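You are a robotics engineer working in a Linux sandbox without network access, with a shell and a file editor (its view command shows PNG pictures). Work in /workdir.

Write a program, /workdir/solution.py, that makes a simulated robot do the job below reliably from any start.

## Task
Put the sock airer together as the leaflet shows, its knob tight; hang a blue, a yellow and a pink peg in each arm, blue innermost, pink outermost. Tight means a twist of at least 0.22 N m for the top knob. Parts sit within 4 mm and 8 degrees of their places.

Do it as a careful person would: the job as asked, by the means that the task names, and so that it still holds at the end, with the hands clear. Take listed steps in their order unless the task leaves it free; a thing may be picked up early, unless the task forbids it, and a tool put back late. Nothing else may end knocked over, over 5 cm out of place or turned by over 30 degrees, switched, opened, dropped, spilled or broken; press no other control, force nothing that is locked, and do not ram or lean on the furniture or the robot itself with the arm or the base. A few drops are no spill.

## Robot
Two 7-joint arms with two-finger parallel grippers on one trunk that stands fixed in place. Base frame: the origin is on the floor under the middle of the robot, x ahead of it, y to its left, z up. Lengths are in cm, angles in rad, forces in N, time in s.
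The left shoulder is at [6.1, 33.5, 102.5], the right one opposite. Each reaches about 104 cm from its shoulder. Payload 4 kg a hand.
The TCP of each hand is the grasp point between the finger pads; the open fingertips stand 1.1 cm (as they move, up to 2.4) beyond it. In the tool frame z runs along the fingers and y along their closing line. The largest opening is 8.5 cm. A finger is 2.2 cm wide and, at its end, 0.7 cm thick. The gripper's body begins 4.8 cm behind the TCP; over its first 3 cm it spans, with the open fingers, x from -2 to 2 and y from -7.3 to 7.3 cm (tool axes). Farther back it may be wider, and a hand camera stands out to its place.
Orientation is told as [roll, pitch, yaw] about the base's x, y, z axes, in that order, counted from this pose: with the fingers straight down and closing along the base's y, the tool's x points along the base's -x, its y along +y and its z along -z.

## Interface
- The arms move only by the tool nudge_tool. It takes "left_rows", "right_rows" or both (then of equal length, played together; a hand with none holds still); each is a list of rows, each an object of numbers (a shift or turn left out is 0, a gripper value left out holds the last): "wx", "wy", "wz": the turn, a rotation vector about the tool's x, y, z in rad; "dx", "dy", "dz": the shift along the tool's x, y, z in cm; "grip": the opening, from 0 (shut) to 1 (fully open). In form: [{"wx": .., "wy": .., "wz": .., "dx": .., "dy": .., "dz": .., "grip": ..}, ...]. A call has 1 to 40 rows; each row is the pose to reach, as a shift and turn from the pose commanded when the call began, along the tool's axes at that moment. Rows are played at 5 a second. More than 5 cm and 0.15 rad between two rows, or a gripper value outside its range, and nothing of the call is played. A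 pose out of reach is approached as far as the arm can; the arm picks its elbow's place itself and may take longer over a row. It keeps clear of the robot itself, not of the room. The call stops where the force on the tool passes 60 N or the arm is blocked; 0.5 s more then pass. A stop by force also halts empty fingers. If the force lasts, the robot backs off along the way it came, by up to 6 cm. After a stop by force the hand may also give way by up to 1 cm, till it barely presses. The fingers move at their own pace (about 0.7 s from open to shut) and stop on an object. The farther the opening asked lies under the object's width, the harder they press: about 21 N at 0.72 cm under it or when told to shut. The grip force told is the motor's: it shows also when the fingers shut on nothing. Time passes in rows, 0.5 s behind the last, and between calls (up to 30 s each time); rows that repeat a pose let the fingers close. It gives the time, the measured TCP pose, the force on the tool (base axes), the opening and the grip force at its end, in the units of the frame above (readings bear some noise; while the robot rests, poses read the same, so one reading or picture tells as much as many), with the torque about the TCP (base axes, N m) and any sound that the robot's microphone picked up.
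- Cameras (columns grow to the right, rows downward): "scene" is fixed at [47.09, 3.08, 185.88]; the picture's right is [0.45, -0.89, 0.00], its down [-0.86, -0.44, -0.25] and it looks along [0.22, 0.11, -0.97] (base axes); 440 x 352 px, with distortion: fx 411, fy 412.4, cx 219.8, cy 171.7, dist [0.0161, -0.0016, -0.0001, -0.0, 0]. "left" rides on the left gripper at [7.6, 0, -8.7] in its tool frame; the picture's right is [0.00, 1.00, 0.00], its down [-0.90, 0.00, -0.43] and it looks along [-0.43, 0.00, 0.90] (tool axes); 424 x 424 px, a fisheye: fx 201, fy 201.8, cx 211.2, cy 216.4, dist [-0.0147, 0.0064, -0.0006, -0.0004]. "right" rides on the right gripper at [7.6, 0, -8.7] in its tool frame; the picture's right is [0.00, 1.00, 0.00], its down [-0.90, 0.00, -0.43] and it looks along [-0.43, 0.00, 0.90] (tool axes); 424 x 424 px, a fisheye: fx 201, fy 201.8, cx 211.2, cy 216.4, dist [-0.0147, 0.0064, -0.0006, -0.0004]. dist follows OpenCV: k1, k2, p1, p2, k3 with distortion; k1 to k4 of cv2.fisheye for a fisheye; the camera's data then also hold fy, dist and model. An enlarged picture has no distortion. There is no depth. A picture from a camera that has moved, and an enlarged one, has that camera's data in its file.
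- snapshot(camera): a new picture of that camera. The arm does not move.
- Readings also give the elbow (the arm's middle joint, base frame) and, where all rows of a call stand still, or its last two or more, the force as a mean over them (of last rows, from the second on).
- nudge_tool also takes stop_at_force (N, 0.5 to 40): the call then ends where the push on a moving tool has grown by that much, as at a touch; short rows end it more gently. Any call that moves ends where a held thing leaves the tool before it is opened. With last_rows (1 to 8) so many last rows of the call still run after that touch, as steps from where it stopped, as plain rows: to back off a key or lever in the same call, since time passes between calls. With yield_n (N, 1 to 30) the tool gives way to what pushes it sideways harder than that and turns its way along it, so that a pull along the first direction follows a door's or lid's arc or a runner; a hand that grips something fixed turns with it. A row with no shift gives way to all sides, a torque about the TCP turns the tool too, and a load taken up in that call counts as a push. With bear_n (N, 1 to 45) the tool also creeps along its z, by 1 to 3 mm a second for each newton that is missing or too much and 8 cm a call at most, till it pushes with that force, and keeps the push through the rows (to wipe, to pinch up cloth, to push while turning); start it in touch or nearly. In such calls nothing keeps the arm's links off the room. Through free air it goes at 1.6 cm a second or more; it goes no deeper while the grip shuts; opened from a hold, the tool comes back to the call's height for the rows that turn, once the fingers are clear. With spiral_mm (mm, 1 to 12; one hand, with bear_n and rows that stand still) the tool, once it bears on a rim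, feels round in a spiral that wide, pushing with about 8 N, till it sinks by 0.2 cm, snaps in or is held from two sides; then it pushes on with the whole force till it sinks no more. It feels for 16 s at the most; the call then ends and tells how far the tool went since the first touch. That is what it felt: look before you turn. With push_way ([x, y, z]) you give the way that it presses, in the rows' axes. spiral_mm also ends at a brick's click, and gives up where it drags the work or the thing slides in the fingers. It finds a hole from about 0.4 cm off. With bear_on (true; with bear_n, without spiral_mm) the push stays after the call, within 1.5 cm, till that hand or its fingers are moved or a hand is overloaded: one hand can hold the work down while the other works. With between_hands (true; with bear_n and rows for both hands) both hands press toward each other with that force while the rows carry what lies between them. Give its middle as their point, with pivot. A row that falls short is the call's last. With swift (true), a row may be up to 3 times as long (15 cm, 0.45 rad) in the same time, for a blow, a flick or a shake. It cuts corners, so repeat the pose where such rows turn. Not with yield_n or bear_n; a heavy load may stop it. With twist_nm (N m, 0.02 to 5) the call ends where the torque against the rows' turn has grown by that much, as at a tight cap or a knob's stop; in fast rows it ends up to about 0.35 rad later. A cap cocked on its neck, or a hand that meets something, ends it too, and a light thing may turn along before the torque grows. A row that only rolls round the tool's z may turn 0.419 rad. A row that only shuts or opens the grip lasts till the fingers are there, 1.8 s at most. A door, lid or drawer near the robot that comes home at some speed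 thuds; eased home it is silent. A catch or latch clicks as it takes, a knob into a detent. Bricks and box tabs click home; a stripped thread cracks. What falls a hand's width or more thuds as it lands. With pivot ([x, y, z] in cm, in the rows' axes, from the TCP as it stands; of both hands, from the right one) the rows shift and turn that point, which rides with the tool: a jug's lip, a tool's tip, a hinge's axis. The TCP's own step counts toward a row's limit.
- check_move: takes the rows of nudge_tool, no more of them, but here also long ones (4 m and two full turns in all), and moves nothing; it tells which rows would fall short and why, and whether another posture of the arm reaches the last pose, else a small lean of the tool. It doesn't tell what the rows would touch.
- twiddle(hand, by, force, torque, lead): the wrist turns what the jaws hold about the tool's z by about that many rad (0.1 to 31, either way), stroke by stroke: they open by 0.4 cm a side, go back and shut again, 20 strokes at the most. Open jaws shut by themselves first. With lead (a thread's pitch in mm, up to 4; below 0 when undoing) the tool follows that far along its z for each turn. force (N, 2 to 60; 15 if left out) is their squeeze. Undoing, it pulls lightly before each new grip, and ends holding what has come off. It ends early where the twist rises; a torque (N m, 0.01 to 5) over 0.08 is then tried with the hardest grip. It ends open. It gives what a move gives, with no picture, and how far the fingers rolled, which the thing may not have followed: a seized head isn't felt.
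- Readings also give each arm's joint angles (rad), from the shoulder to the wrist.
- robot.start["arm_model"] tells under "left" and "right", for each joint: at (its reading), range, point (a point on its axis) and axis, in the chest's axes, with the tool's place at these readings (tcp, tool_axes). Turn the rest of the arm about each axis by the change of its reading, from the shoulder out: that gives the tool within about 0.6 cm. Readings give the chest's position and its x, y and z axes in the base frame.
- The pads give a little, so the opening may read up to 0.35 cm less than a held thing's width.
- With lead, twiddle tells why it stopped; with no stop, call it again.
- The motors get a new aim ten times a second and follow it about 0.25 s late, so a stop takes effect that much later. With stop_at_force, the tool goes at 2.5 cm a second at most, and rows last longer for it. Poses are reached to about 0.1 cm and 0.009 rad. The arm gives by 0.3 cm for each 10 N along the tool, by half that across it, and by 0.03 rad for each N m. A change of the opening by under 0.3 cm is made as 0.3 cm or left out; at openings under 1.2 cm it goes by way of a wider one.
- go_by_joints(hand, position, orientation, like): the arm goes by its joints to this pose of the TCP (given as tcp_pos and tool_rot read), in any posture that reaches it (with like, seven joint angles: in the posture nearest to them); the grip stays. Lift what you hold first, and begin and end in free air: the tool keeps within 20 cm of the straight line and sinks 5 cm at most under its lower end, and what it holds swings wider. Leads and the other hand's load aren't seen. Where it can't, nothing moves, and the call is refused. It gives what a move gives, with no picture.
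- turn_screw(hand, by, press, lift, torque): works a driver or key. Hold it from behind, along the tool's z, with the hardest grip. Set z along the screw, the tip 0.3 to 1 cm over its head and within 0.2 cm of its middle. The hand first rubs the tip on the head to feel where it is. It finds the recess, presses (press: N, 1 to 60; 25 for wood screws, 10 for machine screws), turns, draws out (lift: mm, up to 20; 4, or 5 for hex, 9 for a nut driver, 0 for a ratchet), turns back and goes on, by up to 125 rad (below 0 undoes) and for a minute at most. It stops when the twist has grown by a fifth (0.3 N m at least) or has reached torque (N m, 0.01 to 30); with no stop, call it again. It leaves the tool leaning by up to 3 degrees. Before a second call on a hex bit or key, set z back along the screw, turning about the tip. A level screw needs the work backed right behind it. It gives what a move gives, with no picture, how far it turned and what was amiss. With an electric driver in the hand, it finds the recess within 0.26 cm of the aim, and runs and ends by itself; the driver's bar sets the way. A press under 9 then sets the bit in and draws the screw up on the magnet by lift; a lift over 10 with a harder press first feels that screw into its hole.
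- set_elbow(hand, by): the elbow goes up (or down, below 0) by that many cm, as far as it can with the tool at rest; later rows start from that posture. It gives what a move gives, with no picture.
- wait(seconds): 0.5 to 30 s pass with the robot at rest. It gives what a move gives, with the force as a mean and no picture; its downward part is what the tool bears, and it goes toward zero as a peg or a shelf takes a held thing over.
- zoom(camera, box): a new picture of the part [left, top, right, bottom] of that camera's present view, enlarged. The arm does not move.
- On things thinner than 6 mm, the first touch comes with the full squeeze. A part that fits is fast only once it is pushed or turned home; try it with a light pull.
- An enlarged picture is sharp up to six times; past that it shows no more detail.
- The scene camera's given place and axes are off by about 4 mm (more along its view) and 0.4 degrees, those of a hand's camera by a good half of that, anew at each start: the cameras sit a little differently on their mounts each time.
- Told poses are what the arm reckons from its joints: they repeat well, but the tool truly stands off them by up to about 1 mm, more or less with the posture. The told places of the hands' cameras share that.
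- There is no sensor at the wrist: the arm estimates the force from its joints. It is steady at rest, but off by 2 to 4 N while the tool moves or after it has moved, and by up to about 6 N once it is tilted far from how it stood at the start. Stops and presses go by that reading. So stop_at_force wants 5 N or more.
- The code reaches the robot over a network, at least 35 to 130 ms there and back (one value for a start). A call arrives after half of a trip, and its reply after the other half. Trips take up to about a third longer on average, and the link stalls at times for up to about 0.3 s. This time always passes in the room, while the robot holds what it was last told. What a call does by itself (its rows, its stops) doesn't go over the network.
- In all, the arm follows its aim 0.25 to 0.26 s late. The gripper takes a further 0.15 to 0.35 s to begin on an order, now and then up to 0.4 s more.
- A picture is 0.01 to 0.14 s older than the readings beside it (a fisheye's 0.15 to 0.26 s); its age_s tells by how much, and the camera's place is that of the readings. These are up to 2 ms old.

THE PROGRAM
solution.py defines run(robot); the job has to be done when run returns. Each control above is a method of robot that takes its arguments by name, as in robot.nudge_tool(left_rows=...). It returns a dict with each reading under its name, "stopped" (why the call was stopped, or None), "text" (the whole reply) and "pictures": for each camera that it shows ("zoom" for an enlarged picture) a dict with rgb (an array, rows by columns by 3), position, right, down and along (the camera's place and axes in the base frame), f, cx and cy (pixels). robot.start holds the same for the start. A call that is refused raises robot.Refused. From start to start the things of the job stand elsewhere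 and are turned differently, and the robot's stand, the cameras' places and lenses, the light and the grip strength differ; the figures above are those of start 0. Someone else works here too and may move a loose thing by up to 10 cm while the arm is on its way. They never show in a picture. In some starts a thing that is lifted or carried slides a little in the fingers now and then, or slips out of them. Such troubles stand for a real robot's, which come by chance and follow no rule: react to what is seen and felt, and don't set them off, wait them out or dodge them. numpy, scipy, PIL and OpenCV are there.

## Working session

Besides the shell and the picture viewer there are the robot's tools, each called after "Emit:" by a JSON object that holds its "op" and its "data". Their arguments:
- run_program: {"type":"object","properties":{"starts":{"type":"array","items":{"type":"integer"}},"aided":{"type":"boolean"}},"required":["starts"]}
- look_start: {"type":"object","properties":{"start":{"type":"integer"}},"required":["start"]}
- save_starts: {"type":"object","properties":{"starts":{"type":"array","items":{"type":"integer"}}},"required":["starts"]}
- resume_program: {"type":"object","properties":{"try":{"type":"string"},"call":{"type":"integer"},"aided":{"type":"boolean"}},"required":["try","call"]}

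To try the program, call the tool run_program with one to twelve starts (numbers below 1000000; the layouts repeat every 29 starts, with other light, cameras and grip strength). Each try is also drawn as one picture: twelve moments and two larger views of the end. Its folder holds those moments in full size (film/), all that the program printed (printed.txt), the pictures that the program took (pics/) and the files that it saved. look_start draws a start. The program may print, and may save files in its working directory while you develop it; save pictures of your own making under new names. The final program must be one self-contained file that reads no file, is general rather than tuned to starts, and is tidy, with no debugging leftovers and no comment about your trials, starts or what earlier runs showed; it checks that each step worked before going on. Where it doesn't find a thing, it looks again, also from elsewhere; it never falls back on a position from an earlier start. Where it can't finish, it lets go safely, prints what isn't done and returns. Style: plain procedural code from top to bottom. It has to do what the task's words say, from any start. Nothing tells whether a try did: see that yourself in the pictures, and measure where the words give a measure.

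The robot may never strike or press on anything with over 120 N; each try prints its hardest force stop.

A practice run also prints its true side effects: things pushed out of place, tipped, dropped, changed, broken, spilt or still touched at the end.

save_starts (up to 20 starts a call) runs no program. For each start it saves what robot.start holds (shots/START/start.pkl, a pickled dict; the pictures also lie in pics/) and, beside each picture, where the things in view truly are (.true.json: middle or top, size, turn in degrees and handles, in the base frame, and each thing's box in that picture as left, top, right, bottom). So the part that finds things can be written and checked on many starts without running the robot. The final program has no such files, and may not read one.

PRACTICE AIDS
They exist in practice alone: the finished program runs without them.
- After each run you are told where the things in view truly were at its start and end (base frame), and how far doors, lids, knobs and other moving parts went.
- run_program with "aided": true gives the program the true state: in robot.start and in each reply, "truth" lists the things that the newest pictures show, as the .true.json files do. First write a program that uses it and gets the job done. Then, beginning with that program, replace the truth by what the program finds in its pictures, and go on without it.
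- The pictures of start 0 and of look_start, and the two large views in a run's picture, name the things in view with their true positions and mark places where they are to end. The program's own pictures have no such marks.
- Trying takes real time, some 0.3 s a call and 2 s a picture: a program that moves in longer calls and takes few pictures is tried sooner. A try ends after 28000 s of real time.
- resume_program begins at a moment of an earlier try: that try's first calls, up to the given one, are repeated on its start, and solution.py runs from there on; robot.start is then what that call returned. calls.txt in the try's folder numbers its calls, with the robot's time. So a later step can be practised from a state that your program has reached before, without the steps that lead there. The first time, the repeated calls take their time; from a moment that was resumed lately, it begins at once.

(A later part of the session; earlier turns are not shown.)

```bash
cd /workdir; wc -l src/*; ls runs; cat src/00_head.py src/10_models.py src/12_parts.py
```

```text
   164 src/00_head.py
    47 src/10_models.py
   115 src/12_parts.py
   171 src/20_fit.py
   280 src/30_robot.py
   350 src/40_survey.py
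   313 src/50_plan.py
   228 src/60_move.py
   481 src/70_act.py
  2149 total
003_start0
004_start0
005_start0
006_start1
007_start1
008_start1
009_start1
010_start1
011_start1
012_start1
013_start1
014_start1
015_start1
016_start0
016_start19
016_start3
016_start8
017_start11
017_start13
017_start15
017_start16
017_start17
017_start19
017_start23
017_start27
017_start28
017_start3
017_start6
017_start8
018_start1
018_start2
018_start4
019_start0
019_start1
019_start2
019_start4
019_start5
019_start7
020_start0
020_start1
020_start13
020_start15
020_start2
020_start23
020_start3
020_start4
020_start5
020_start8
021_start23
021_start3
021_start31
021_start35
021_start4
021_start40
021_start42
021_start44
021_start46
021_start48
021_start56
021_start57
022_start57
023_start57
024_start35
024_start4
024_start44
025_start4
025_start44
025_start67
025_start68
025_start70
025_start72
025_start76
025_start78
025_start79
025_start80
025_start82
025_start86
026_start25
026_start26
026_start44
026_start79
026_start80
026_start86
027_start25
027_start26
027_start44
027_start79
027_start80
027_start86
028_start25
030_start100
030_start106
030_start114
030_start115
030_start4
030_start44
030_start67
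030_start79
030_start80
030_start86
030_start90
030_start95
"""Builds the sock airer: post, hub, four arms, knob, then the blue, yellow and pink pegs.

Parts are found by colour in the scene camera and measured by fitting their edges in the
hand cameras. Lengths are in cm; a pose is a 4 x 4 matrix in the base frame.
"""
import collections
import itertools

import cv2
import numpy as np
from scipy.spatial.transform import Rotation

HANDS = ("left", "right")
OTHER = {"left": "right", "right": "left"}
X, Y, Z = np.eye(3)
DOWN = np.diag([-1.0, 1.0, -1.0])
DEG = np.pi / 180
NO_BOXES = np.zeros((0, 15))

SIDE = {"left": 1, "right": -1}
SHOULDER = {hand: np.array([6.1, 33.5 * SIDE[hand], 102.5]) for hand in HANDS}
UPPER_ARM, FOREARM, WRIST_TO_TOOL = 42.1, 31.4, 30.95
STRETCH = 71.3
GIVE = 0.08  # how far the arm yields to each newton
FULL_OPENING = 8.5
TABLE = 72.0
BOARD = TABLE + 0.9
ARMS_TOP = TABLE + 18.7

# What is known of the robot and of the things on the table.
state = {}
Match = collections.namedtuple("Match", "evidence share pose")


class Setback(Exception):
    """A step did not work; the caller looks again and tries anew."""


# ---------------------------------------------------------------- geometry

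def unit(v):
    v = np.asarray(v, float)
    return v / (np.linalg.norm(v, axis=-1, keepdims=True) + 1e-12)


def length(v):
    return np.linalg.norm(v, axis=-1)


def turn(vector):
    return cv2.Rodrigues(np.asarray(vector, float))[0]


def turn_vector(rotation):
    return Rotation.from_matrix(rotation).as_rotvec()


def turn_onto(a, b):
    """The shortest turn, as a vector, that takes direction a to direction b."""
    axis = np.cross(a, b)
    return unit(axis) * np.arctan2(length(axis), a @ b)


def pose(position=(0, 0, 0), rotation=np.eye(3)):
    result = np.eye(4)
    result[:3, :3] = rotation
    result[:3, 3] = position
    return result


def spin(angle):
    return pose(rotation=turn(Z * angle))


def inverse(poses):
    return np.linalg.inv(poses)


def shifted(poses, offset):
    result = np.array(poses)
    result[..., :3, 3] += offset
    return result


def apply(frame, points):
    return np.asarray(points, float) @ frame[:3, :3].T + frame[:3, 3]


def turned_about(frame, vector, where):
    """A pose, turned about a frame's origin by a vector in that frame's axes."""
    return frame @ pose(rotation=turn(vector)) @ inverse(frame) @ where


def blend(a, b, share):
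    rotation = a[:3, :3] @ turn(share * turn_vector(a[:3, :3].T @ b[:3, :3]))
    return pose(a[:3, 3] + share * (b[:3, 3] - a[:3, 3]), rotation)


def apart(a, b):
    """Distance and angle between two poses."""
    cosine = (np.trace(a[:3, :3].T @ b[:3, :3]) - 1) / 2
    return length(a[:3, 3] - b[:3, 3]), np.arccos(np.clip(cosine, -1, 1))


def boxes(*spans):
    """Boxes from (x0, x1, y0, y1, z0, z1); each is a row of middle, half sizes and axes."""
    spans = np.array(spans, float).reshape(-1, 3, 2)
    half = np.abs(spans[..., 1] - spans[..., 0]) / 2
    return np.c_[spans.mean(2), half, np.tile(np.eye(3).ravel(), (len(spans), 1))]


def placed(frames, solids):
    """The boxes moved into a frame, or into each of several."""
    frames = np.reshape(frames, (-1, 4, 4))
    turns = frames[:, :3, :3].transpose(0, 2, 1)
    middles = solids[:, :3] @ turns + frames[:, None, :3, 3]
    axes = solids[:, 6:].reshape(-1, 3) @ turns
    return np.c_[middles.reshape(-1, 3), np.tile(solids[:, 3:6], (len(frames), 1)), axes.reshape(-1, 9)]


def grown(solids, margin):
    return np.c_[solids[:, :3], solids[:, 3:6] + margin, solids[:, 6:]]


def corners(solids):
    signs = np.array(list(itertools.product((-1, 1), repeat=3)))
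    return solids[:, None, :3] + (signs * solids[:, None, 3:6]) @ solids[:, 6:].reshape(-1, 3, 3)


def gaps(first, second, enough):
    """For each of the first boxes, its least gap to the second ones; below 0 where they overlap."""
    if len(first) > 2000:
        return np.concatenate([gaps(some, second, enough) for some in np.array_split(first, len(first) // 1000)])
    offsets = first[None, :, :3] - second[:, None, :3]
    local = offsets @ second[:, 6:].reshape(-1, 3, 3).transpose(0, 2, 1)
    rough = length(np.maximum(np.abs(local) - second[:, None, 3:6], 0)) - length(first[:, 3:6])
    j, i = np.nonzero(rough < enough)
    a, b = first[i, 6:].reshape(-1, 3, 3), second[j, 6:].reshape(-1, 3, 3)
    axes = np.concatenate([a, b, unit(np.cross(a[:, :, None], b[:, None]).reshape(-1, 9, 3))], 1)
    spaces = np.abs(axes @ offsets[j, i, :, None])
    spaces -= np.abs(axes @ a.transpose(0, 2, 1)) @ first[i, 3:6, None]
    spaces -= np.abs(axes @ b.transpose(0, 2, 1)) @ second[j, 3:6, None]
    result = np.full(len(first), float(enough))
    np.minimum.at(result, i, np.where(length(axes) > 0.5, spaces[..., 0], -np.inf).max(1))
    return result


def clearance(first, second, enough=4.0):
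    return gaps(first, second, enough).min(initial=enough)


def hidden(points, eye, solids):
    """Which of the points have a box between them and the eye."""
    if not len(solids) or not len(points):
        return np.zeros(len(points), bool)
    axes = solids[:, 6:].reshape(-1, 3, 3).transpose(0, 2, 1)
    start = (points[None] - solids[:, None, :3]) @ axes
    way = (eye - points)[None] @ axes + 1e-9
    reach = solids[:, None, 3:6] / np.abs(way)
    enter = (-start / way - reach).max(2)
    leave = (-start / way + reach).min(2)
    return ((enter < leave) & (leave > 0) & (enter < 1)).any(0)


# ---------------------------------------------------------------- shapes of the parts

def rectangle(half_x, half_y, z, x=0.0, y=0.0):
    return np.array([(1, -1, 0), (1, 1, 0), (-1, 1, 0), (-1, -1, 0)]) * (half_x, half_y, 0) + (x, y, z)


def circle(radius, z, count=24, lobes=0.0):
    angles = (np.arange(count) + 0.5) * 2 * np.pi / count
    radii = radius + lobes * np.cos(6 * angles)
    return np.c_[radii * np.cos(angles), radii * np.sin(angles), np.full(count, z)]


def edge(start, end, face_a, face_b, rounding):
    """Samples of one edge; each is a row of point, stretch of edge, both faces' normals and rounding."""
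    size = length(end - start)
    count = max(int(round(4.5 * size ** 0.65)), 1) if size > 0.6 else 1
    points = start + (end - start) * ((np.arange(count) + 0.8) / (count + 0.6))[:, None]
    return np.c_[points, np.tile(np.r_[(end - start) / count, face_a, face_b, rounding], (count, 1))]


def loft(rings, rounding=0.0, ribs=True, skip=()):
    """The edges of a body that joins the rings, lowest first, less the rings in skip."""
    rings = np.array(rings)
    nexts = np.roll(rings, -1, 1)
    walls = unit(np.cross(nexts[:-1] - rings[:-1], rings[1:] - rings[:-1]))
    faces = np.concatenate([[walls[0] * 0 - Z], walls, [walls[0] * 0 + Z]])
    edges = []
    for level, corner in np.ndindex(rings.shape[:2]):
        here = rings[level, corner]
        if level not in skip:
            edges.append(edge(here, nexts[level, corner], *faces[level:level + 2, corner], rounding))
        if ribs and level < len(walls):
            sides = walls[level, corner - 1], walls[level, corner]
            edges.append(edge(here, rings[level + 1, corner], *sides, rounding))
    return np.concatenate(edges)


def rim(ring, face):
    """The edges of a hole's mouth."""
    return np.concatenate([edge(a, b, face, face, 0.0) for a, b in zip(ring, np.roll(ring, -1, 0))])


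def block(half_x, half_y, low, high, rounding=0.0, x=0.0, y=0.0, skip=()):
    rings = [rectangle(half_x - rounding, half_y - rounding, z, x, y) for z in (low + rounding, high - rounding)]
    return loft(rings, rounding, skip=skip)


def shape(edges, solids, inset=0.05):
    """A part's edges, the boxes that it fills, and slightly smaller ones that block the view."""
    edges = np.concatenate(edges)
    middle = (edges[:, :3].min(0) + edges[:, :3].max(0)) / 2
    return {"edges": edges, "solids": solids, "core": grown(solids, -inset), "middle": middle,
            "radius": length(edges[:, :3] - middle).max()}


def foot_shape():
    disc = loft([circle(7.0, 0.5, 60), circle(7.0, 1.3, 60)], 0.5, ribs=False)
    edges = [disc, block(1.59, 1.59, 2.2, 5.2, skip=(0,)), rim(rectangle(0.83, 0.83, 5.2), Z)]
    plates = [placed(spin(angle), boxes((-7, 7, -2.9, 2.9, 0, 1.8))) for angle in np.arange(4) * np.pi / 4]
    result = shape(edges, np.concatenate([boxes((-1.6, 1.6, -1.6, 1.6, 0, 5.2))] + plates))
    result["core"][1:, 3:5] *= 0.8
    return result


def post_shape():
    body = loft([rectangle(0.62, 0.62, 0), rectangle(0.8, 0.8, 0.3), rectangle(0.8, 0.8, 13.5)])
    spigot = loft([rectangle(0.5, 0.5, 13.5), rectangle(0.5, 0.5, 15.3), rectangle(0.39, 0.39, 15.7)], skip=(0,))
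    stud = loft([rectangle(0.001, 0.001, 15.8), rectangle(0.001, 0.001, 17.7)], 0.38, skip=(0, 1))
    crown = loft([circle(0.38, 17, 12), circle(0.38, 17.8, 12), circle(0.3, 17.9, 12)], ribs=False, skip=(0,))
    solids = boxes((-0.8, 0.8, -0.8, 0.8, 0.2, 13.5), (-0.5, 0.5, -0.5, 0.5, 13, 15.3),
                   (-0.32, 0.32, -0.32, 0.32, 15, 17.9))
    return shape([body, rim(rectangle(0.5, 0.5, 13.5), Z), spigot, stud, crown], solids)


def hub_shape():
    holes = [(0.51, 0, 0), (0.53, 1.9, 0), (0.53, -1.9, 0), (0.53, 0, 1.9), (0.53, 0, -1.9)]
    rims = [rim(rectangle(half, half, 1.1 * side, x, y), side * Z) for half, x, y in holes for side in (1, -1)]
    return shape([block(2.8, 2.8, -1.1, 1.1)] + rims, boxes((-2.8, 2.8, -2.8, 2.8, -1.1, 1.1)))


def arm_shape():
    rims = [rim(rectangle(0.75, 0.5, 0.4 * side, x), side * Z) for x in SLOTS.values() for side in (1, -1)]
    rings = [rectangle(half, half, z, TENON) for half, z in ((0.4, -2.4), (0.51, -2.15), (0.51, -0.4))]
    solids = boxes((-6.8, 6.8, -1.1, 1.1, -0.4, 0.4), (TENON - 0.5, TENON + 0.5, -0.5, 0.5, -2.3, 0))
    return shape([block(6.8, 1.1, -0.4, 0.4, 0.08), loft(rings, skip=(2,))] + rims, solids)


def knob_shape():
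    base = loft([circle(2.0, z, 48, 0.09) for z in (0, 1)], ribs=False, skip=(1,))
    top = loft([circle(1.9, z, 48, 0.09) for z in (0, 1.5)], 0.1, ribs=False, skip=(0,))
    flanks = loft([circle(1.85, z, 48, 0.09) for z in (0, 1.45)], 0.15, skip=(0, 1))
    plates = [placed(spin(angle), boxes((-1.05, 1.05, -1.9, 1.9, 0, 1.6))) for angle in np.arange(3) * np.pi / 3]
    return shape([base, top, flanks, rim(circle(0.5, 0, 12), -Z)], np.concatenate(plates + [boxes((-1, 1, -1, 1, 0, 2.2))]), 0.2)


def peg_shape():
    shank = loft([rectangle(0.54, 0.45, -6), rectangle(0.7, 0.45, -5.05), rectangle(0.7, 0.45, -1.4)], skip=(1, 2))
    solids = boxes((-1, 1, -0.7, 0.7, -1.4, 0), (-0.65, 0.65, -0.45, 0.45, -6, 0))
    return shape([block(1, 0.7, -1.4, 0, 0.22), shank], solids, 0.12)


def blocks_shape(*spans):
    edges = [block((x1 - x0) / 2, (y1 - y0) / 2, z0, z1, 0, (x0 + x1) / 2, (y0 + y1) / 2)
             for x0, x1, y0, y1, z0, z1 in spans]
    return shape(edges, boxes(*spans))


def fingers_shape():
    """The outline of the open gripper as its camera sees it."""
    lines = np.array([[(-1.1, 4.285, -2.6), (-1.1, 4.285, 0.5)], [(1.1, 4.95, -2.6), (1.1, 4.95, 0.5)],
                      [(1.03, 4.4, 0.85), (1.03, 5.01, 0.85)], [(-0.6, 4.285, 1.1), (0.6, 4.285, 1.1)],
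                      [(0.886, 0.8, -4.8), (0.886, 1.5, -4.8)], [(-1.7, 4.73, -2.55), (-1.7, 3.33, -4.1)]])
    return shape([edge(a, b, X, -X, 0) for a, b in np.r_[lines, lines * (1, -1, 1)]], NO_BOXES)


def joined(pieces):
    """One shape from pairs of a shape and its pose."""
    edges = [np.c_[apply(where, model["edges"][:, :3]),
                   (model["edges"][:, 3:12].reshape(-1, 3, 3) @ where[:3, :3].T).reshape(-1, 9),
                   model["edges"][:, 12]] for model, where in pieces]
    return shape(edges, np.concatenate([placed(where, model["core"]) for model, where in pieces]), 0)


SLOTS = {"blue": -1.8, "yellow": 1.7, "pink": 5.2}
TENON = -6.1
SHAPES = {"foot": foot_shape(), "post": post_shape(), "hub": hub_shape(), "arm": arm_shape(),
          "knob": knob_shape(), "peg": peg_shape(), "fingers": fingers_shape(),
          "stand": blocks_shape((-1.8, 1.8, -1.8, 1.8, 0, 1.7)),
          "board": blocks_shape((-13, 13, -3.7, 29.2, -0.9, 0), (-12.25, 12.25, -1.5, 1.5, 0, 1.95),
                                (-6.85, -5.95, 5.25, 15.15, 0, 2.4), (0.25, 1.15, 5.25, 15.15, 0, 2.4))}
SHAPES["hub on post"] = joined([(SHAPES["hub"], np.eye(4)), (SHAPES["post"], pose(-14.6 * Z))])
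HOLDERS = {"peg": [pose((4.2 * k - 10.5, 0, 6)) for k in range(6)], "post": [pose((5, 22.7, 0))]}


def fingertip(opening):
    """How far the fingertips stand beyond the tool's point."""
    return 1.1 + 0.93 * (np.sqrt(5.71 ** 2 - (opening / 2 - 0.49) ** 2) - 4.30)


def hand_solids(opening, closed=None):
    """The gripper as boxes in the tool's frame; with closed, all that it sweeps as it comes and shuts that far."""
    closed, back = (opening, 0) if closed is None else (closed, 6)
    inner, outer, tip = closed / 2, opening / 2, fingertip(closed)
    finger = boxes((-0.8, 0.8, inner, outer + 0.7, tip - 1, tip),
                   (-1.1, 1.1, inner, outer + 0.7, tip - 3.8, tip - 0.3),
                   (-0.75, 0.75, inner, outer + 1.35, tip - 4.8, tip - 0.75),
                   (-1.9, 1.9, inner, outer + 3.05, tip - 7.5, tip - 4.3))
    body = boxes((-2, 2, -6.6, 6.6, -9.5 - back, -4.8), (-3.8, 3.8, -4.3, 4.3, -15, -6.5),
                 (-4.7, 4.7, -4.7, 4.7, -35, -15), (-5.7, -3, -2, 2, -11 - back, -6.3),
                 (6.7, 10.1, -1.4, 1.4, -12 - back, -8.3), (3, 8.5, -4.6, 4.6, -19 - back, -12))
    return np.concatenate([finger, placed(spin(np.pi), finger), body])


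def finger_screens(opening):
    """What the gripper hides from its own camera."""
    inner, tip = opening / 2, fingertip(opening)
    finger = boxes((-1.15, 1.15, inner + 0.1, inner + 0.8, tip - 4, tip + 0.05),
                   (-0.8, 0.8, inner + 0.1, inner + 1.4, tip - 4.8, tip - 0.6),
                   (-1.9, 1.9, inner + 0.1, inner + 3.05, tip - 7.5, tip - 4.6))
    return np.concatenate([finger, placed(spin(np.pi), finger), boxes((-2, 2, -6.6, 6.6, -9.5, -5.35))])
```

```bash
cd /workdir; cat src/20_fit.py src/30_robot.py
```

```text
# ---------------------------------------------------------------- measuring in pictures

def project(view, points):
    local = (points - view["pose"][:3, 3]) @ view["pose"][:3, :3]
    return local[..., :2] / np.maximum(local[..., 2:], 0.1) * view["f"] + view["centre"]


def sample(image, pixels):
    pixels = pixels.astype(np.float32)
    return cv2.remap(image, pixels[..., 0], pixels[..., 1], cv2.INTER_LINEAR, borderMode=cv2.BORDER_REPLICATE)


def in_picture(view, pixels, margin=2):
    return ((pixels > margin) & (pixels < np.array(view["rgb"].shape[1::-1]) - 1 - margin)).all(-1)


def visible_edges(model, where, view):
    """Edge samples that the view shows: points, pixels, outward normals, outline flags, lengths in pixels."""
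    eye = apply(inverse(where), view["pose"][:3, 3])
    points, along, face_a, face_b, rounding = np.split(model["edges"], [3, 6, 9, 12], 1)
    sight = unit(eye - points)
    facing = np.sort(np.c_[(face_a * sight).sum(1), (face_b * sight).sum(1)], 1)
    outline = facing[:, 0] < 0
    outward = unit(np.cross(along, sight))
    outward *= np.where((outward * (face_a + face_b)).sum(1, keepdims=True) < 0, -1, 1)
    points = points + rounding * np.where(outline[:, None], outward, unit(face_a + face_b))
    keep = (facing[:, 1] > 0) & (outline | (rounding[:, 0] < 0.11) & (facing[:, 0] > 0.12))
    keep &= length(np.cross(unit(along), sight)) > 0.1
    pixels = project(view, apply(where, points))
    keep &= in_picture(view, pixels)
    keep[keep] = ~hidden(points[keep], eye, model["core"])
    keep[keep] = ~hidden(apply(where, points[keep]), view["pose"][:3, 3], view["blockers"])
    points, pixels = points[keep], pixels[keep]
    tangent = project(view, apply(where, points + along[keep])) - pixels
    normals = unit(np.c_[-tangent[:, 1], tangent[:, 0]])
    beyond = project(view, apply(where, points + 0.01 * outward[keep])) - pixels
    normals *= np.sign((normals * beyond).sum(1, keepdims=True))
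    return points, pixels, normals, outline[keep], length(tangent)


def nearest_edges(image, pixels, normals, reach):
    """For each pixel, how far along its normal the likeliest image edge lies, and its strength."""
    step = 0.5 if reach < 5 else 1.0
    offsets = np.arange(-reach - 2, reach + 2.1, step)
    line = pixels[:, None] + offsets[:, None] * normals[:, None]
    aside = np.c_[-normals[:, 1], normals[:, 0]][:, None]
    profile = sum(sample(image, line + k * aside) for k in (-2, 0, 2)) / 3
    slope = length(profile[:, 2:] - profile[:, :-2]) / (2 * step)
    left, peak, right = slope[:, :-2], slope[:, 1:-1], slope[:, 2:]
    strength = peak ** 2 / (peak ** 2 + 12) * ((peak >= left) & (peak > right))
    liking = strength * np.sqrt(peak) * np.exp(-(1.5 * offsets[2:-2] / reach) ** 2)
    best = np.arange(len(pixels)), liking.argmax(1)
    between = (right - left)[best] / (2 * np.maximum((2 * peak - left - right)[best], 1e-3))
    return offsets[2:-2][best[1]] + step * np.clip(between, -1, 1), strength[best]


def nudged(where, change):
    return where @ pose(change[:3], turn(change[3:]))


def pixel_scale(view, point):
    return view["f"] / max((point - view["pose"][:3, 3]) @ view["pose"][:3, 2], 1)


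def fit(model, where, view, expected, slack, about, reaches):
    """Moves the model onto the edges in the view.

    slack tells how far it may be from the expected pose: three shifts and three turns in the frame about.
    """
    firmness = np.diag(1 / np.square(slack))
    for reach in reaches:
        points, pixels, normals = visible_edges(model, where, view)[:3]
        if len(points) < 8:
            break
        points = apply(where, points)
        slopes = [project(view, points + 0.001 * axis) - pixels for axis in about[:3, :3].T]
        by_shift = np.stack([(slope * normals).sum(1) for slope in slopes], 1) * 1000
        rows = np.c_[by_shift, np.cross(apply(inverse(about), points), by_shift)]
        offsets, strengths = nearest_edges(view["rgb"], pixels, normals, reach)
        back = inverse(about) @ expected @ inverse(where) @ about
        pull = firmness @ np.r_[back[:3, 3], turn_vector(back[:3, :3])]
        change = np.zeros(6)
        for scale in (0.8, 0.4, 0.25, 0.25):
            weights = strengths / (1 + ((offsets - rows @ change) / (scale * reach)) ** 2) ** 2 * 0.5 / reach
            change = np.linalg.solve((rows.T * weights) @ rows + firmness, (rows.T * weights) @ offsets + pull)
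        where = nudged(about, change) @ inverse(about) @ where
    return where


GREY = [(0, 0.7, 0, 0.18), (0, -0.5, 0, 0.15), (1, -0.35, 0, 0.1), (-1, 0.35, 0, 0.1)]
# Each colour is a set of bounds on log(green / red), log(blue / red) and log(green).
COLOURS = {"mint": [(1, 0, 0, -0.06), (1, -0.6, 0, -0.09)], "blue": [(0, 0.5, 0, -0.14)],
           "pink": [(-1, 0, 0, -0.14), (-1.35, 1, 0, -0.06)], "brown": [(0, -0.7, 0, -0.36)],
           "yellow": [(1.15, -0.5, 0, -0.19), (0, -0.5, 0, -0.25)], "any": [(0, 0, 0, 1)],
           "white": GREY + [(0, 0, 0.3, -1.27)], "dark": GREY + [(0, 0, -0.3, 1.48)]}


def chroma(rgb):
    red, green, blue = np.moveaxis(np.log(rgb + 4), -1, 0)
    return np.stack([green - red, blue - red, green], -1)


def tinted(view, colour, leeway=0.0):
    """The view's picture with a fourth layer that tells, from 0 to 1, where it has that colour."""
    bounds = np.array(COLOURS[colour], np.float32)
    if "chroma" not in view:
        view["chroma"] = chroma(view["rgb"])
    margin = np.min([view["chroma"] @ bound[:3] + bound[3] for bound in bounds], 0)
    return np.dstack([view["rgb"], np.clip((margin + leeway) / 0.08 + 0.5, 0, 1)])


def rated(model, where, view, layers):
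    """A pose with the share of the model's edges that the view confirms, and their net length."""
    _, pixels, normals, outline, lengths = visible_edges(model, where, view)
    if len(pixels) < 8:
        return Match(-np.inf, 0.0, where)
    offsets, strengths = nearest_edges(view["rgb"], pixels, normals, 2.5)
    inside, outside = sample(layers, np.array([pixels - 3 * normals, pixels + 3 * normals]))[..., 3]
    found = strengths * np.exp(-(offsets / 1.5) ** 2)
    found *= 0.2 + 0.8 * np.where(outline, inside, np.maximum(inside, outside))
    # Edges that fall on one another in the picture count once.
    pixels = pixels + offsets[:, None] * normals
    between = pixels[:, None] - pixels
    across = (between * normals).sum(2)
    along = np.abs((between * normals[:, ::-1] * (-1, 1)).sum(2))
    overlap = np.exp(-(across / 3) ** 2) * np.maximum(1 - along / lengths, 0) * (normals @ normals.T) ** 4
    weights = lengths / overlap.sum(1) / pixel_scale(view, apply(where, model["middle"]))
    evidence = weights @ (found - np.where(outline, 0.4, 0.25))
    weights *= np.where(outline, 1, 0.5)
    return Match(evidence, weights @ found / (weights.sum() + 1.5), where)


def slid(model, guess, view, layers, span):
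    """The guess, shifted across the view to where colour and contrast suit it best, and a score."""
    _, pixels, normals, outline, _ = visible_edges(model, guess, view)
    if outline.sum() < 8:
        return guess, 0.0
    scale = pixel_scale(view, apply(guess, model["middle"]))
    grain = np.clip(span / 7, 0.1, 0.35)
    steps = np.arange(-round(span / grain), round(span / grain) + 1) * grain
    shifts = np.stack(np.meshgrid(steps, steps), -1).reshape(-1, 1, 2)
    pixels, normals = (values[outline][::outline.sum() // 70 + 1] for values in (pixels, normals))
    inside, outside = (sample(layers, pixels + scale * (shifts + side * grain * normals)) for side in (-1, 1))
    contrast = np.square(inside - outside)[..., :3].sum(-1)
    scores = (inside[..., 3] * (1 - 0.5 * outside[..., 3]) * contrast / (contrast + 400)).mean(1)
    return shifted(guess, view["pose"][:3, :2] @ shifts[scores.argmax(), 0]), scores.max()


def locate(model, guesses, view, layers, span, slack, about=None):
    """The match near one of the guesses that the view bears out best."""
    def frame(where):
        return pose(apply(where, model["middle"])) if about is None else about

    def settled(start, guess):
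        reach = np.clip(0.45 * pixel_scale(view, apply(start, model["middle"])), 6, 12)
        where = fit(model, start, view, guess, slack, frame(start), (reach, 0.7 * reach, 4, 2.5, 2))
        return rated(model, where, view, layers), guess

    rough = sorted(((*slid(model, guess, view, layers, span), guess) for guess in guesses), key=lambda r: -r[1])
    results = [settled(start, guess) for start, _, guess in rough[:16]] + [settled(guesses[0], guesses[0])]
    chance = np.random.default_rng(0)
    scatter = np.minimum(slack, (0.15, 0.15, 0.3, 0.15, 0.15, 0.05))
    for kept, rounds in ((4, 3), (1, 6)):
        results = sorted(results, key=lambda result: -result[0].evidence)[:kept]
        for k in list(range(len(results))) * rounds:
            match, guess = results[k]
            jolt = nudged(frame(match.pose), chance.normal(size=6) * scatter) @ inverse(frame(match.pose))
            results[k] = max(results[k], settled(jolt @ match.pose, guess), key=lambda result: result[0].evidence)
    return results[0][0]


# ---------------------------------------------------------------- the robot

def call(name, **arguments):
    try:
        reply = getattr(state["robot"], name)(**arguments)
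    except state["robot"].Refused as refusal:
        raise Setback(f"the robot refused: {refusal}") from refusal
    if "left_tcp_pos" in reply:
        state["reading"] = reply
    return reply


def reading(hand, name):
    return np.array(state["reading"][f"{hand}_{name}"], float)


def tool(hand):
    rotation = Rotation.from_euler("xyz", reading(hand, "tool_rot")).as_matrix()
    return pose(reading(hand, "tcp_pos"), rotation @ DOWN)


def posture(hand, poses):
    """With the elbow up: the span from shoulder to wrist, the wrist's bend, its downward part, and its roll."""
    wrist = wrist_of(hand, poses)
    span = length(wrist)
    across = unit(np.cross(wrist, Z))
    cosine = np.clip((span ** 2 + FOREARM ** 2 - UPPER_ARM ** 2) / (2 * span * FOREARM), -1, 1)[..., None]
    forearm = cosine * unit(wrist) - np.sqrt(1 - cosine ** 2) * np.cross(across, unit(wrist))
    local = np.stack([np.cross(across, forearm), across, forearm], -2) @ poses[..., :3, :3]
    twist = np.arctan2(local[..., 1, 0] - local[..., 0, 1], local[..., 0, 0] + local[..., 1, 1])
    swivel = np.arctan2(-local[..., 1, 2], np.abs(local[..., 0, 2]) + 0.2)
    roll = (twist - swivel + np.pi) % (2 * np.pi) - np.pi
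    return span, np.arccos(np.clip(local[..., 2, 2], -1, 1)), -local[..., 0, 2], roll


def strain(hand, poses):
    """How awkward tool poses are for the arm; infinite where they are out of its reach."""
    span, bend, downward, roll = posture(hand, poses)
    cost = (np.maximum(span - 64, 0) / 7) ** 2 + (roll / 2.5) ** 4 + (np.maximum(bend - 1.6, 0) / 0.35) ** 2
    cost = cost + 1.5 * np.clip((0.4 - downward) / 0.4, 0, 1) * np.clip((1.2 - bend) / 0.8, 0, 1)
    # An upper arm that stands upright may flip over backward.
    cost = cost + (np.maximum(FOREARM + 7 - length(wrist_of(hand, poses) - UPPER_ARM * Z), 0) / 4) ** 2
    return np.where((span < STRETCH) & (span > 31) & (bend < 1.95) & (np.abs(roll) < 2.85), cost, np.inf)


def wrist_of(hand, poses):
    return poses[..., :3, 3] - WRIST_TO_TOOL * poses[..., :3, 2] - SHOULDER[hand]


def drawn_in(hand, goal):
    """The pose, shifted toward the shoulder as far as the arm's length asks."""
    wrist = wrist_of(hand, goal)
    excess = length(wrist[:2]) - np.sqrt(STRETCH ** 2 - 1 - wrist[2] ** 2)
    return shifted(goal, -max(excess, 0) * unit(wrist * (1, 1, 0)))


def sweep(hand, start, goal, long_way=False):
    """Closely spaced poses that take the wrist round the shoulder; the tool may roll the long way."""
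    wrists = [wrist_of(hand, end) for end in (start, goal)]
    headings = [np.arctan2(wrist[1], wrist[0]) for wrist in wrists]
    first, last = (turn(-Z * heading) @ end[:3, :3] for heading, end in zip(headings, (start, goal)))
    swing = turn_onto(first[:, 2], last[:, 2])
    roll = turn_vector((turn(swing) @ first).T @ last)[2]
    if long_way:
        roll -= np.copysign(2 * np.pi, roll)
    turning = np.hypot(length(swing), roll) + abs(headings[1] - headings[0])
    path = []
    for share in np.linspace(0, 1, int(max(apart(start, goal)[0], turning / 0.033)) + 2):
        heading, radius, height = np.array([headings, [length(wrist[:2]) for wrist in wrists],
                                            [start[2, 3], goal[2, 3]]]) @ (1 - share, share)
        rotation = turn(Z * heading) @ turn(share * swing) @ first @ turn(share * roll * Z)
        position = SHOULDER[hand] + turn(Z * heading) @ X * radius + WRIST_TO_TOOL * rotation[:, 2]
        path.append(drawn_in(hand, pose([*position[:2], height], rotation)))
    return [start] + path[1:-1] + [goal]


def thinned(path):
    """As few of the poses as the limits on a row allow."""
    kept = [path[0]]
    for here, following in zip(path[1:], path[2:]):
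        distance, angle = apart(kept[-1], following)
        if distance > 4.1 or angle > 0.135:
            kept.append(here)
    return kept[1:] + [path[-1]]


def steps(start, goal, step):
    distance, angle = apart(start, goal)
    count = int(max(distance / step, angle / 0.1)) + 1
    return [blend(start, goal, (k + 1) / count) for k in range(count)]


def rows_for(hand, path):
    moves = [inverse(state["aim"][hand]) @ goal for goal in path]
    values = [np.r_[turn_vector(move[:3, :3]), move[:3, 3]].tolist() for move in moves]
    return {f"{hand}_rows": [dict(zip(("wx", "wy", "wz", "dx", "dy", "dz"), row)) for row in values]}


def follow(hand, path, **options):
    """Plays the poses; tells whether the tool got to the last one. A lost load is a setback."""
    while path:
        part = list(itertools.takewhile(lambda goal: apart(state["aim"][hand], goal)[1] < 2.8, path[:40]))
        path = path[len(part):]
        stopped = call("nudge_tool", **rows_for(hand, part), **options)["stopped"]
        distance, angle = apart(part[-1], tool(hand))
        leeway = 1 + GIVE * options.get("stop_at_force", 0)
        arrived = not stopped and distance < leeway and angle < 0.08 * leeway
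        state["aim"][hand] = part[-1] if arrived else tool(hand)
        check_load(hand)
        if not arrived:
            return False
    return True


def check_load(hand):
    """Keeps track of a held part."""
    load = state["load"][hand]
    if load:
        load["part"]["pose"] = tool(hand) @ load["hold"]
    if load and reading(hand, "opening") < load["width"] - 0.6:
        state["load"][hand] = None
        lose(load["part"])
        raise Setback(f"the {load['part']['name']} left the {hand} hand")


def glide(hand, path):
    """Follows poses through free air and comes to rest."""
    if not follow(hand, path + path[-1:] * 3):
        raise Setback(f"the {hand} hand did not get where it was sent")
    distance, angle = apart(state["aim"][hand], tool(hand))
    share = 1.0 if distance > 0.13 or angle > 0.01 else 0.3
    state["aim"][hand] = blend(state["aim"][hand], tool(hand), share)


def slide(hand, goal, step=2.5):
    glide(hand, steps(state["aim"][hand], goal, step))


def press(hand, goal, force, step=0.4):
    """Moves straight toward a pose until the push has grown by force, and then eases off."""
    if follow(hand, steps(state["aim"][hand], goal, step) + [goal], stop_at_force=force):
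        if apart(goal, tool(hand))[0] > 0.25:
            follow(hand, [tool(hand)] * 2)


def grip(hand, opening):
    if abs(reading(hand, "opening") - opening) > 0.25:
        call("nudge_tool", **{f"{hand}_rows": [{"grip": float(np.clip(opening / FULL_OPENING, 0, 1))}]})


def told_pose(picture):
    axes = np.array([picture["right"], picture["down"], picture["along"]]).T
    return pose(picture["position"], Rotation.from_matrix(axes).as_matrix())


def camera_pose(camera):
    told = state["mount"][camera] if camera == "scene" else tool(camera) @ state["mount"][camera]
    return told @ state["correction"][camera]


def zoom_box(camera, rays):
    """The part of the camera's own picture that holds the rays, or None."""
    lens = state["lens"][camera]
    angles = np.arctan2(length(rays[:, :2]), rays[:, 2])
    radii = angles if lens.get("model") == "fisheye" else np.tan(np.minimum(angles, 1.3))
    pixels = lens["f"] * radii[:, None] * unit(rays[:, :2]) + (lens["cx"], lens["cy"])
    low = np.maximum(np.floor(pixels.min(0)) - 1, 0)
    high = np.minimum(np.ceil(pixels.max(0)) + 2, lens["rgb"].shape[1::-1])
    return [int(v) for v in (*low, *high)] if (high - low).min() >= 12 else None


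def enlargement(camera, to_rays, columns, rows):
    """Those columns and rows of a view, from one enlarged picture; not a number where it shows nothing."""
    size = columns[1] - columns[0], rows[1] - rows[0]
    box = zoom_box(camera, np.array([(u, v, 1) for u in np.linspace(*columns, 3)
                                     for v in np.linspace(*rows, 3)]) @ to_rays.T)
    if not box:
        return np.full((size[1], size[0], 3), np.nan)
    picture = call("zoom", camera=camera, box=box)["pictures"]["zoom"]
    lens = np.c_[picture["f"] * X, picture["f"] * Y, [picture["cx"], picture["cy"], 1]]
    warp = lens @ to_rays @ np.c_[X, Y, [columns[0], rows[0], 1]]
    return cv2.warpPerspective(picture["rgb"].astype(np.float32), warp, size, borderValue=(np.nan,) * 3,
                               flags=cv2.INTER_LINEAR | cv2.WARP_INVERSE_MAP)


def look(camera, centre, radius, scale=None):
    """A view round a point, from one enlargement.

    With a scale, in pixels to the cm, it is put together from several, and faces straight down where it can.
    """
    size = 400 if scale is None else int(2 * radius * scale)
    eye = camera_pose(camera)
    sight = centre - eye[:3, 3]
    along = -Z if scale and unit(sight)[2] < -0.75 else unit(sight)
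    tilt = pose(rotation=turn(turn_onto(Z, along @ eye[:3, :3])))
    f = size / (2 * radius) * (sight @ along)
    view = {"pose": eye @ tilt, "f": f, "centre": np.zeros(2), "camera": camera, "point": centre,
            "blockers": NO_BOXES}
    view["centre"] = size / 2 - project(view, centre)
    to_rays = tilt[:3, :3] @ inverse(np.c_[f * X, f * Y, [*view["centre"], 1]])
    canvas = np.full((size, size, 3), (150, 125, 95), np.float32)
    cuts = np.linspace(0, size, int(np.ceil(size / 400)) + 1).astype(int)
    tiles = list(itertools.product(zip(cuts, cuts[1:]), repeat=2)) if size > 400 else []
    for count, (columns, rows) in enumerate([((0, size), (0, size))] + tiles):
        fresh = enlargement(camera, to_rays, columns, rows)
        seen = np.isfinite(fresh[..., 0])
        if seen.any():
            patch = canvas[slice(*rows), slice(*columns)]
            exposure = np.median((patch[seen] + 1) / (fresh[seen] + 1), 0) if count else 1
            patch[seen] = fresh[seen] * exposure
    view["rgb"] = cv2.GaussianBlur(canvas, (0, 0), 0.7) * state["gains"][camera]
    return view


def wake(robot):
    state.clear()
    state.update(robot=robot, reading=robot.start, lens={}, mount={}, correction={}, gains={})
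    state.update(aim={hand: tool(hand) for hand in HANDS}, load=dict.fromkeys(HANDS), tried=[])
    for camera in ("scene",) + HANDS:
        picture = robot.start["pictures"].get(camera) or call("snapshot", camera=camera)["pictures"][camera]
        base = np.eye(4) if camera == "scene" else tool(camera)
        state["lens"][camera] = picture
        state["mount"][camera] = inverse(base) @ told_pose(picture)
        state["correction"][camera] = np.eye(4)
        state["gains"][camera] = np.ones(3, np.float32)


def facing(position, heading, lean=0.0):
    """A tool pose with the camera on the side of heading, and the fingers leaning that way."""
    return pose(position, turn(Z * (heading + np.pi)) @ turn(Y * lean) @ DOWN)


def heading_of(hand, point):
    return np.arctan2(point[1] - SHOULDER[hand][1], point[0] - SHOULDER[hand][0])


def plain_joints(hand, goal):
    """Roughly the joint angles that reach a pose with the elbow up and the wrist unwound."""
    wrist, (span, bend, downward, roll) = wrist_of(hand, goal), posture(hand, goal)
    elbow = np.arccos(np.clip((span ** 2 - UPPER_ARM ** 2 - FOREARM ** 2) / (2 * UPPER_ARM * FOREARM), -1, 1))
    lift = np.arccos(wrist[2] / span) - np.arcsin(FOREARM * np.sin(elbow) / span)
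    return np.array([-SIDE[hand] * np.arctan2(wrist[1], wrist[0]), lift, 0, elbow,
                     0, np.copysign(bend, downward + 0.1), SIDE[hand] * roll])


def is_contorted(hand):
    off = np.abs(reading(hand, "joint angles") - plain_joints(hand, tool(hand)))
    return (off[::2] > (1.5, 1.5, 2.3, 2.3)).any()


def swing_over(hand, goal):
    """Goes to a pose by the joints, into the plain posture; tells whether the tool got there."""
    angles = Rotation.from_matrix(goal[:3, :3] @ DOWN).as_euler("xyz")
    try:
        call("go_by_joints", hand=hand, position=goal[:3, 3].tolist(), orientation=angles.tolist(),
             like=plain_joints(hand, goal).tolist())
    except Setback:
        return False
    call("wait", seconds=0.5)
    state["aim"][hand] = tool(hand)
    check_load(hand)
    distance, angle = apart(goal, tool(hand))
    return distance < 0.8 and angle < 0.05


def table_middle():
    eye = camera_pose("scene")
    return eye[:3, 3] + eye[:3, 2] * (TABLE - eye[2, 3]) / eye[2, 2]


def rest_pose(hand, outward=85 * DEG):
    heading = heading_of(hand, table_middle()) + SIDE[hand] * outward
    return facing(SHOULDER[hand] + turn(Z * heading) @ (38, 0, 4), heading)


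def viewpoint(hand, point):
    """A pose from which the hand's camera overlooks the table round a point."""
    return drawn_in(hand, facing([*point[:2], 98], heading_of(hand, point), 28 * DEG))
```

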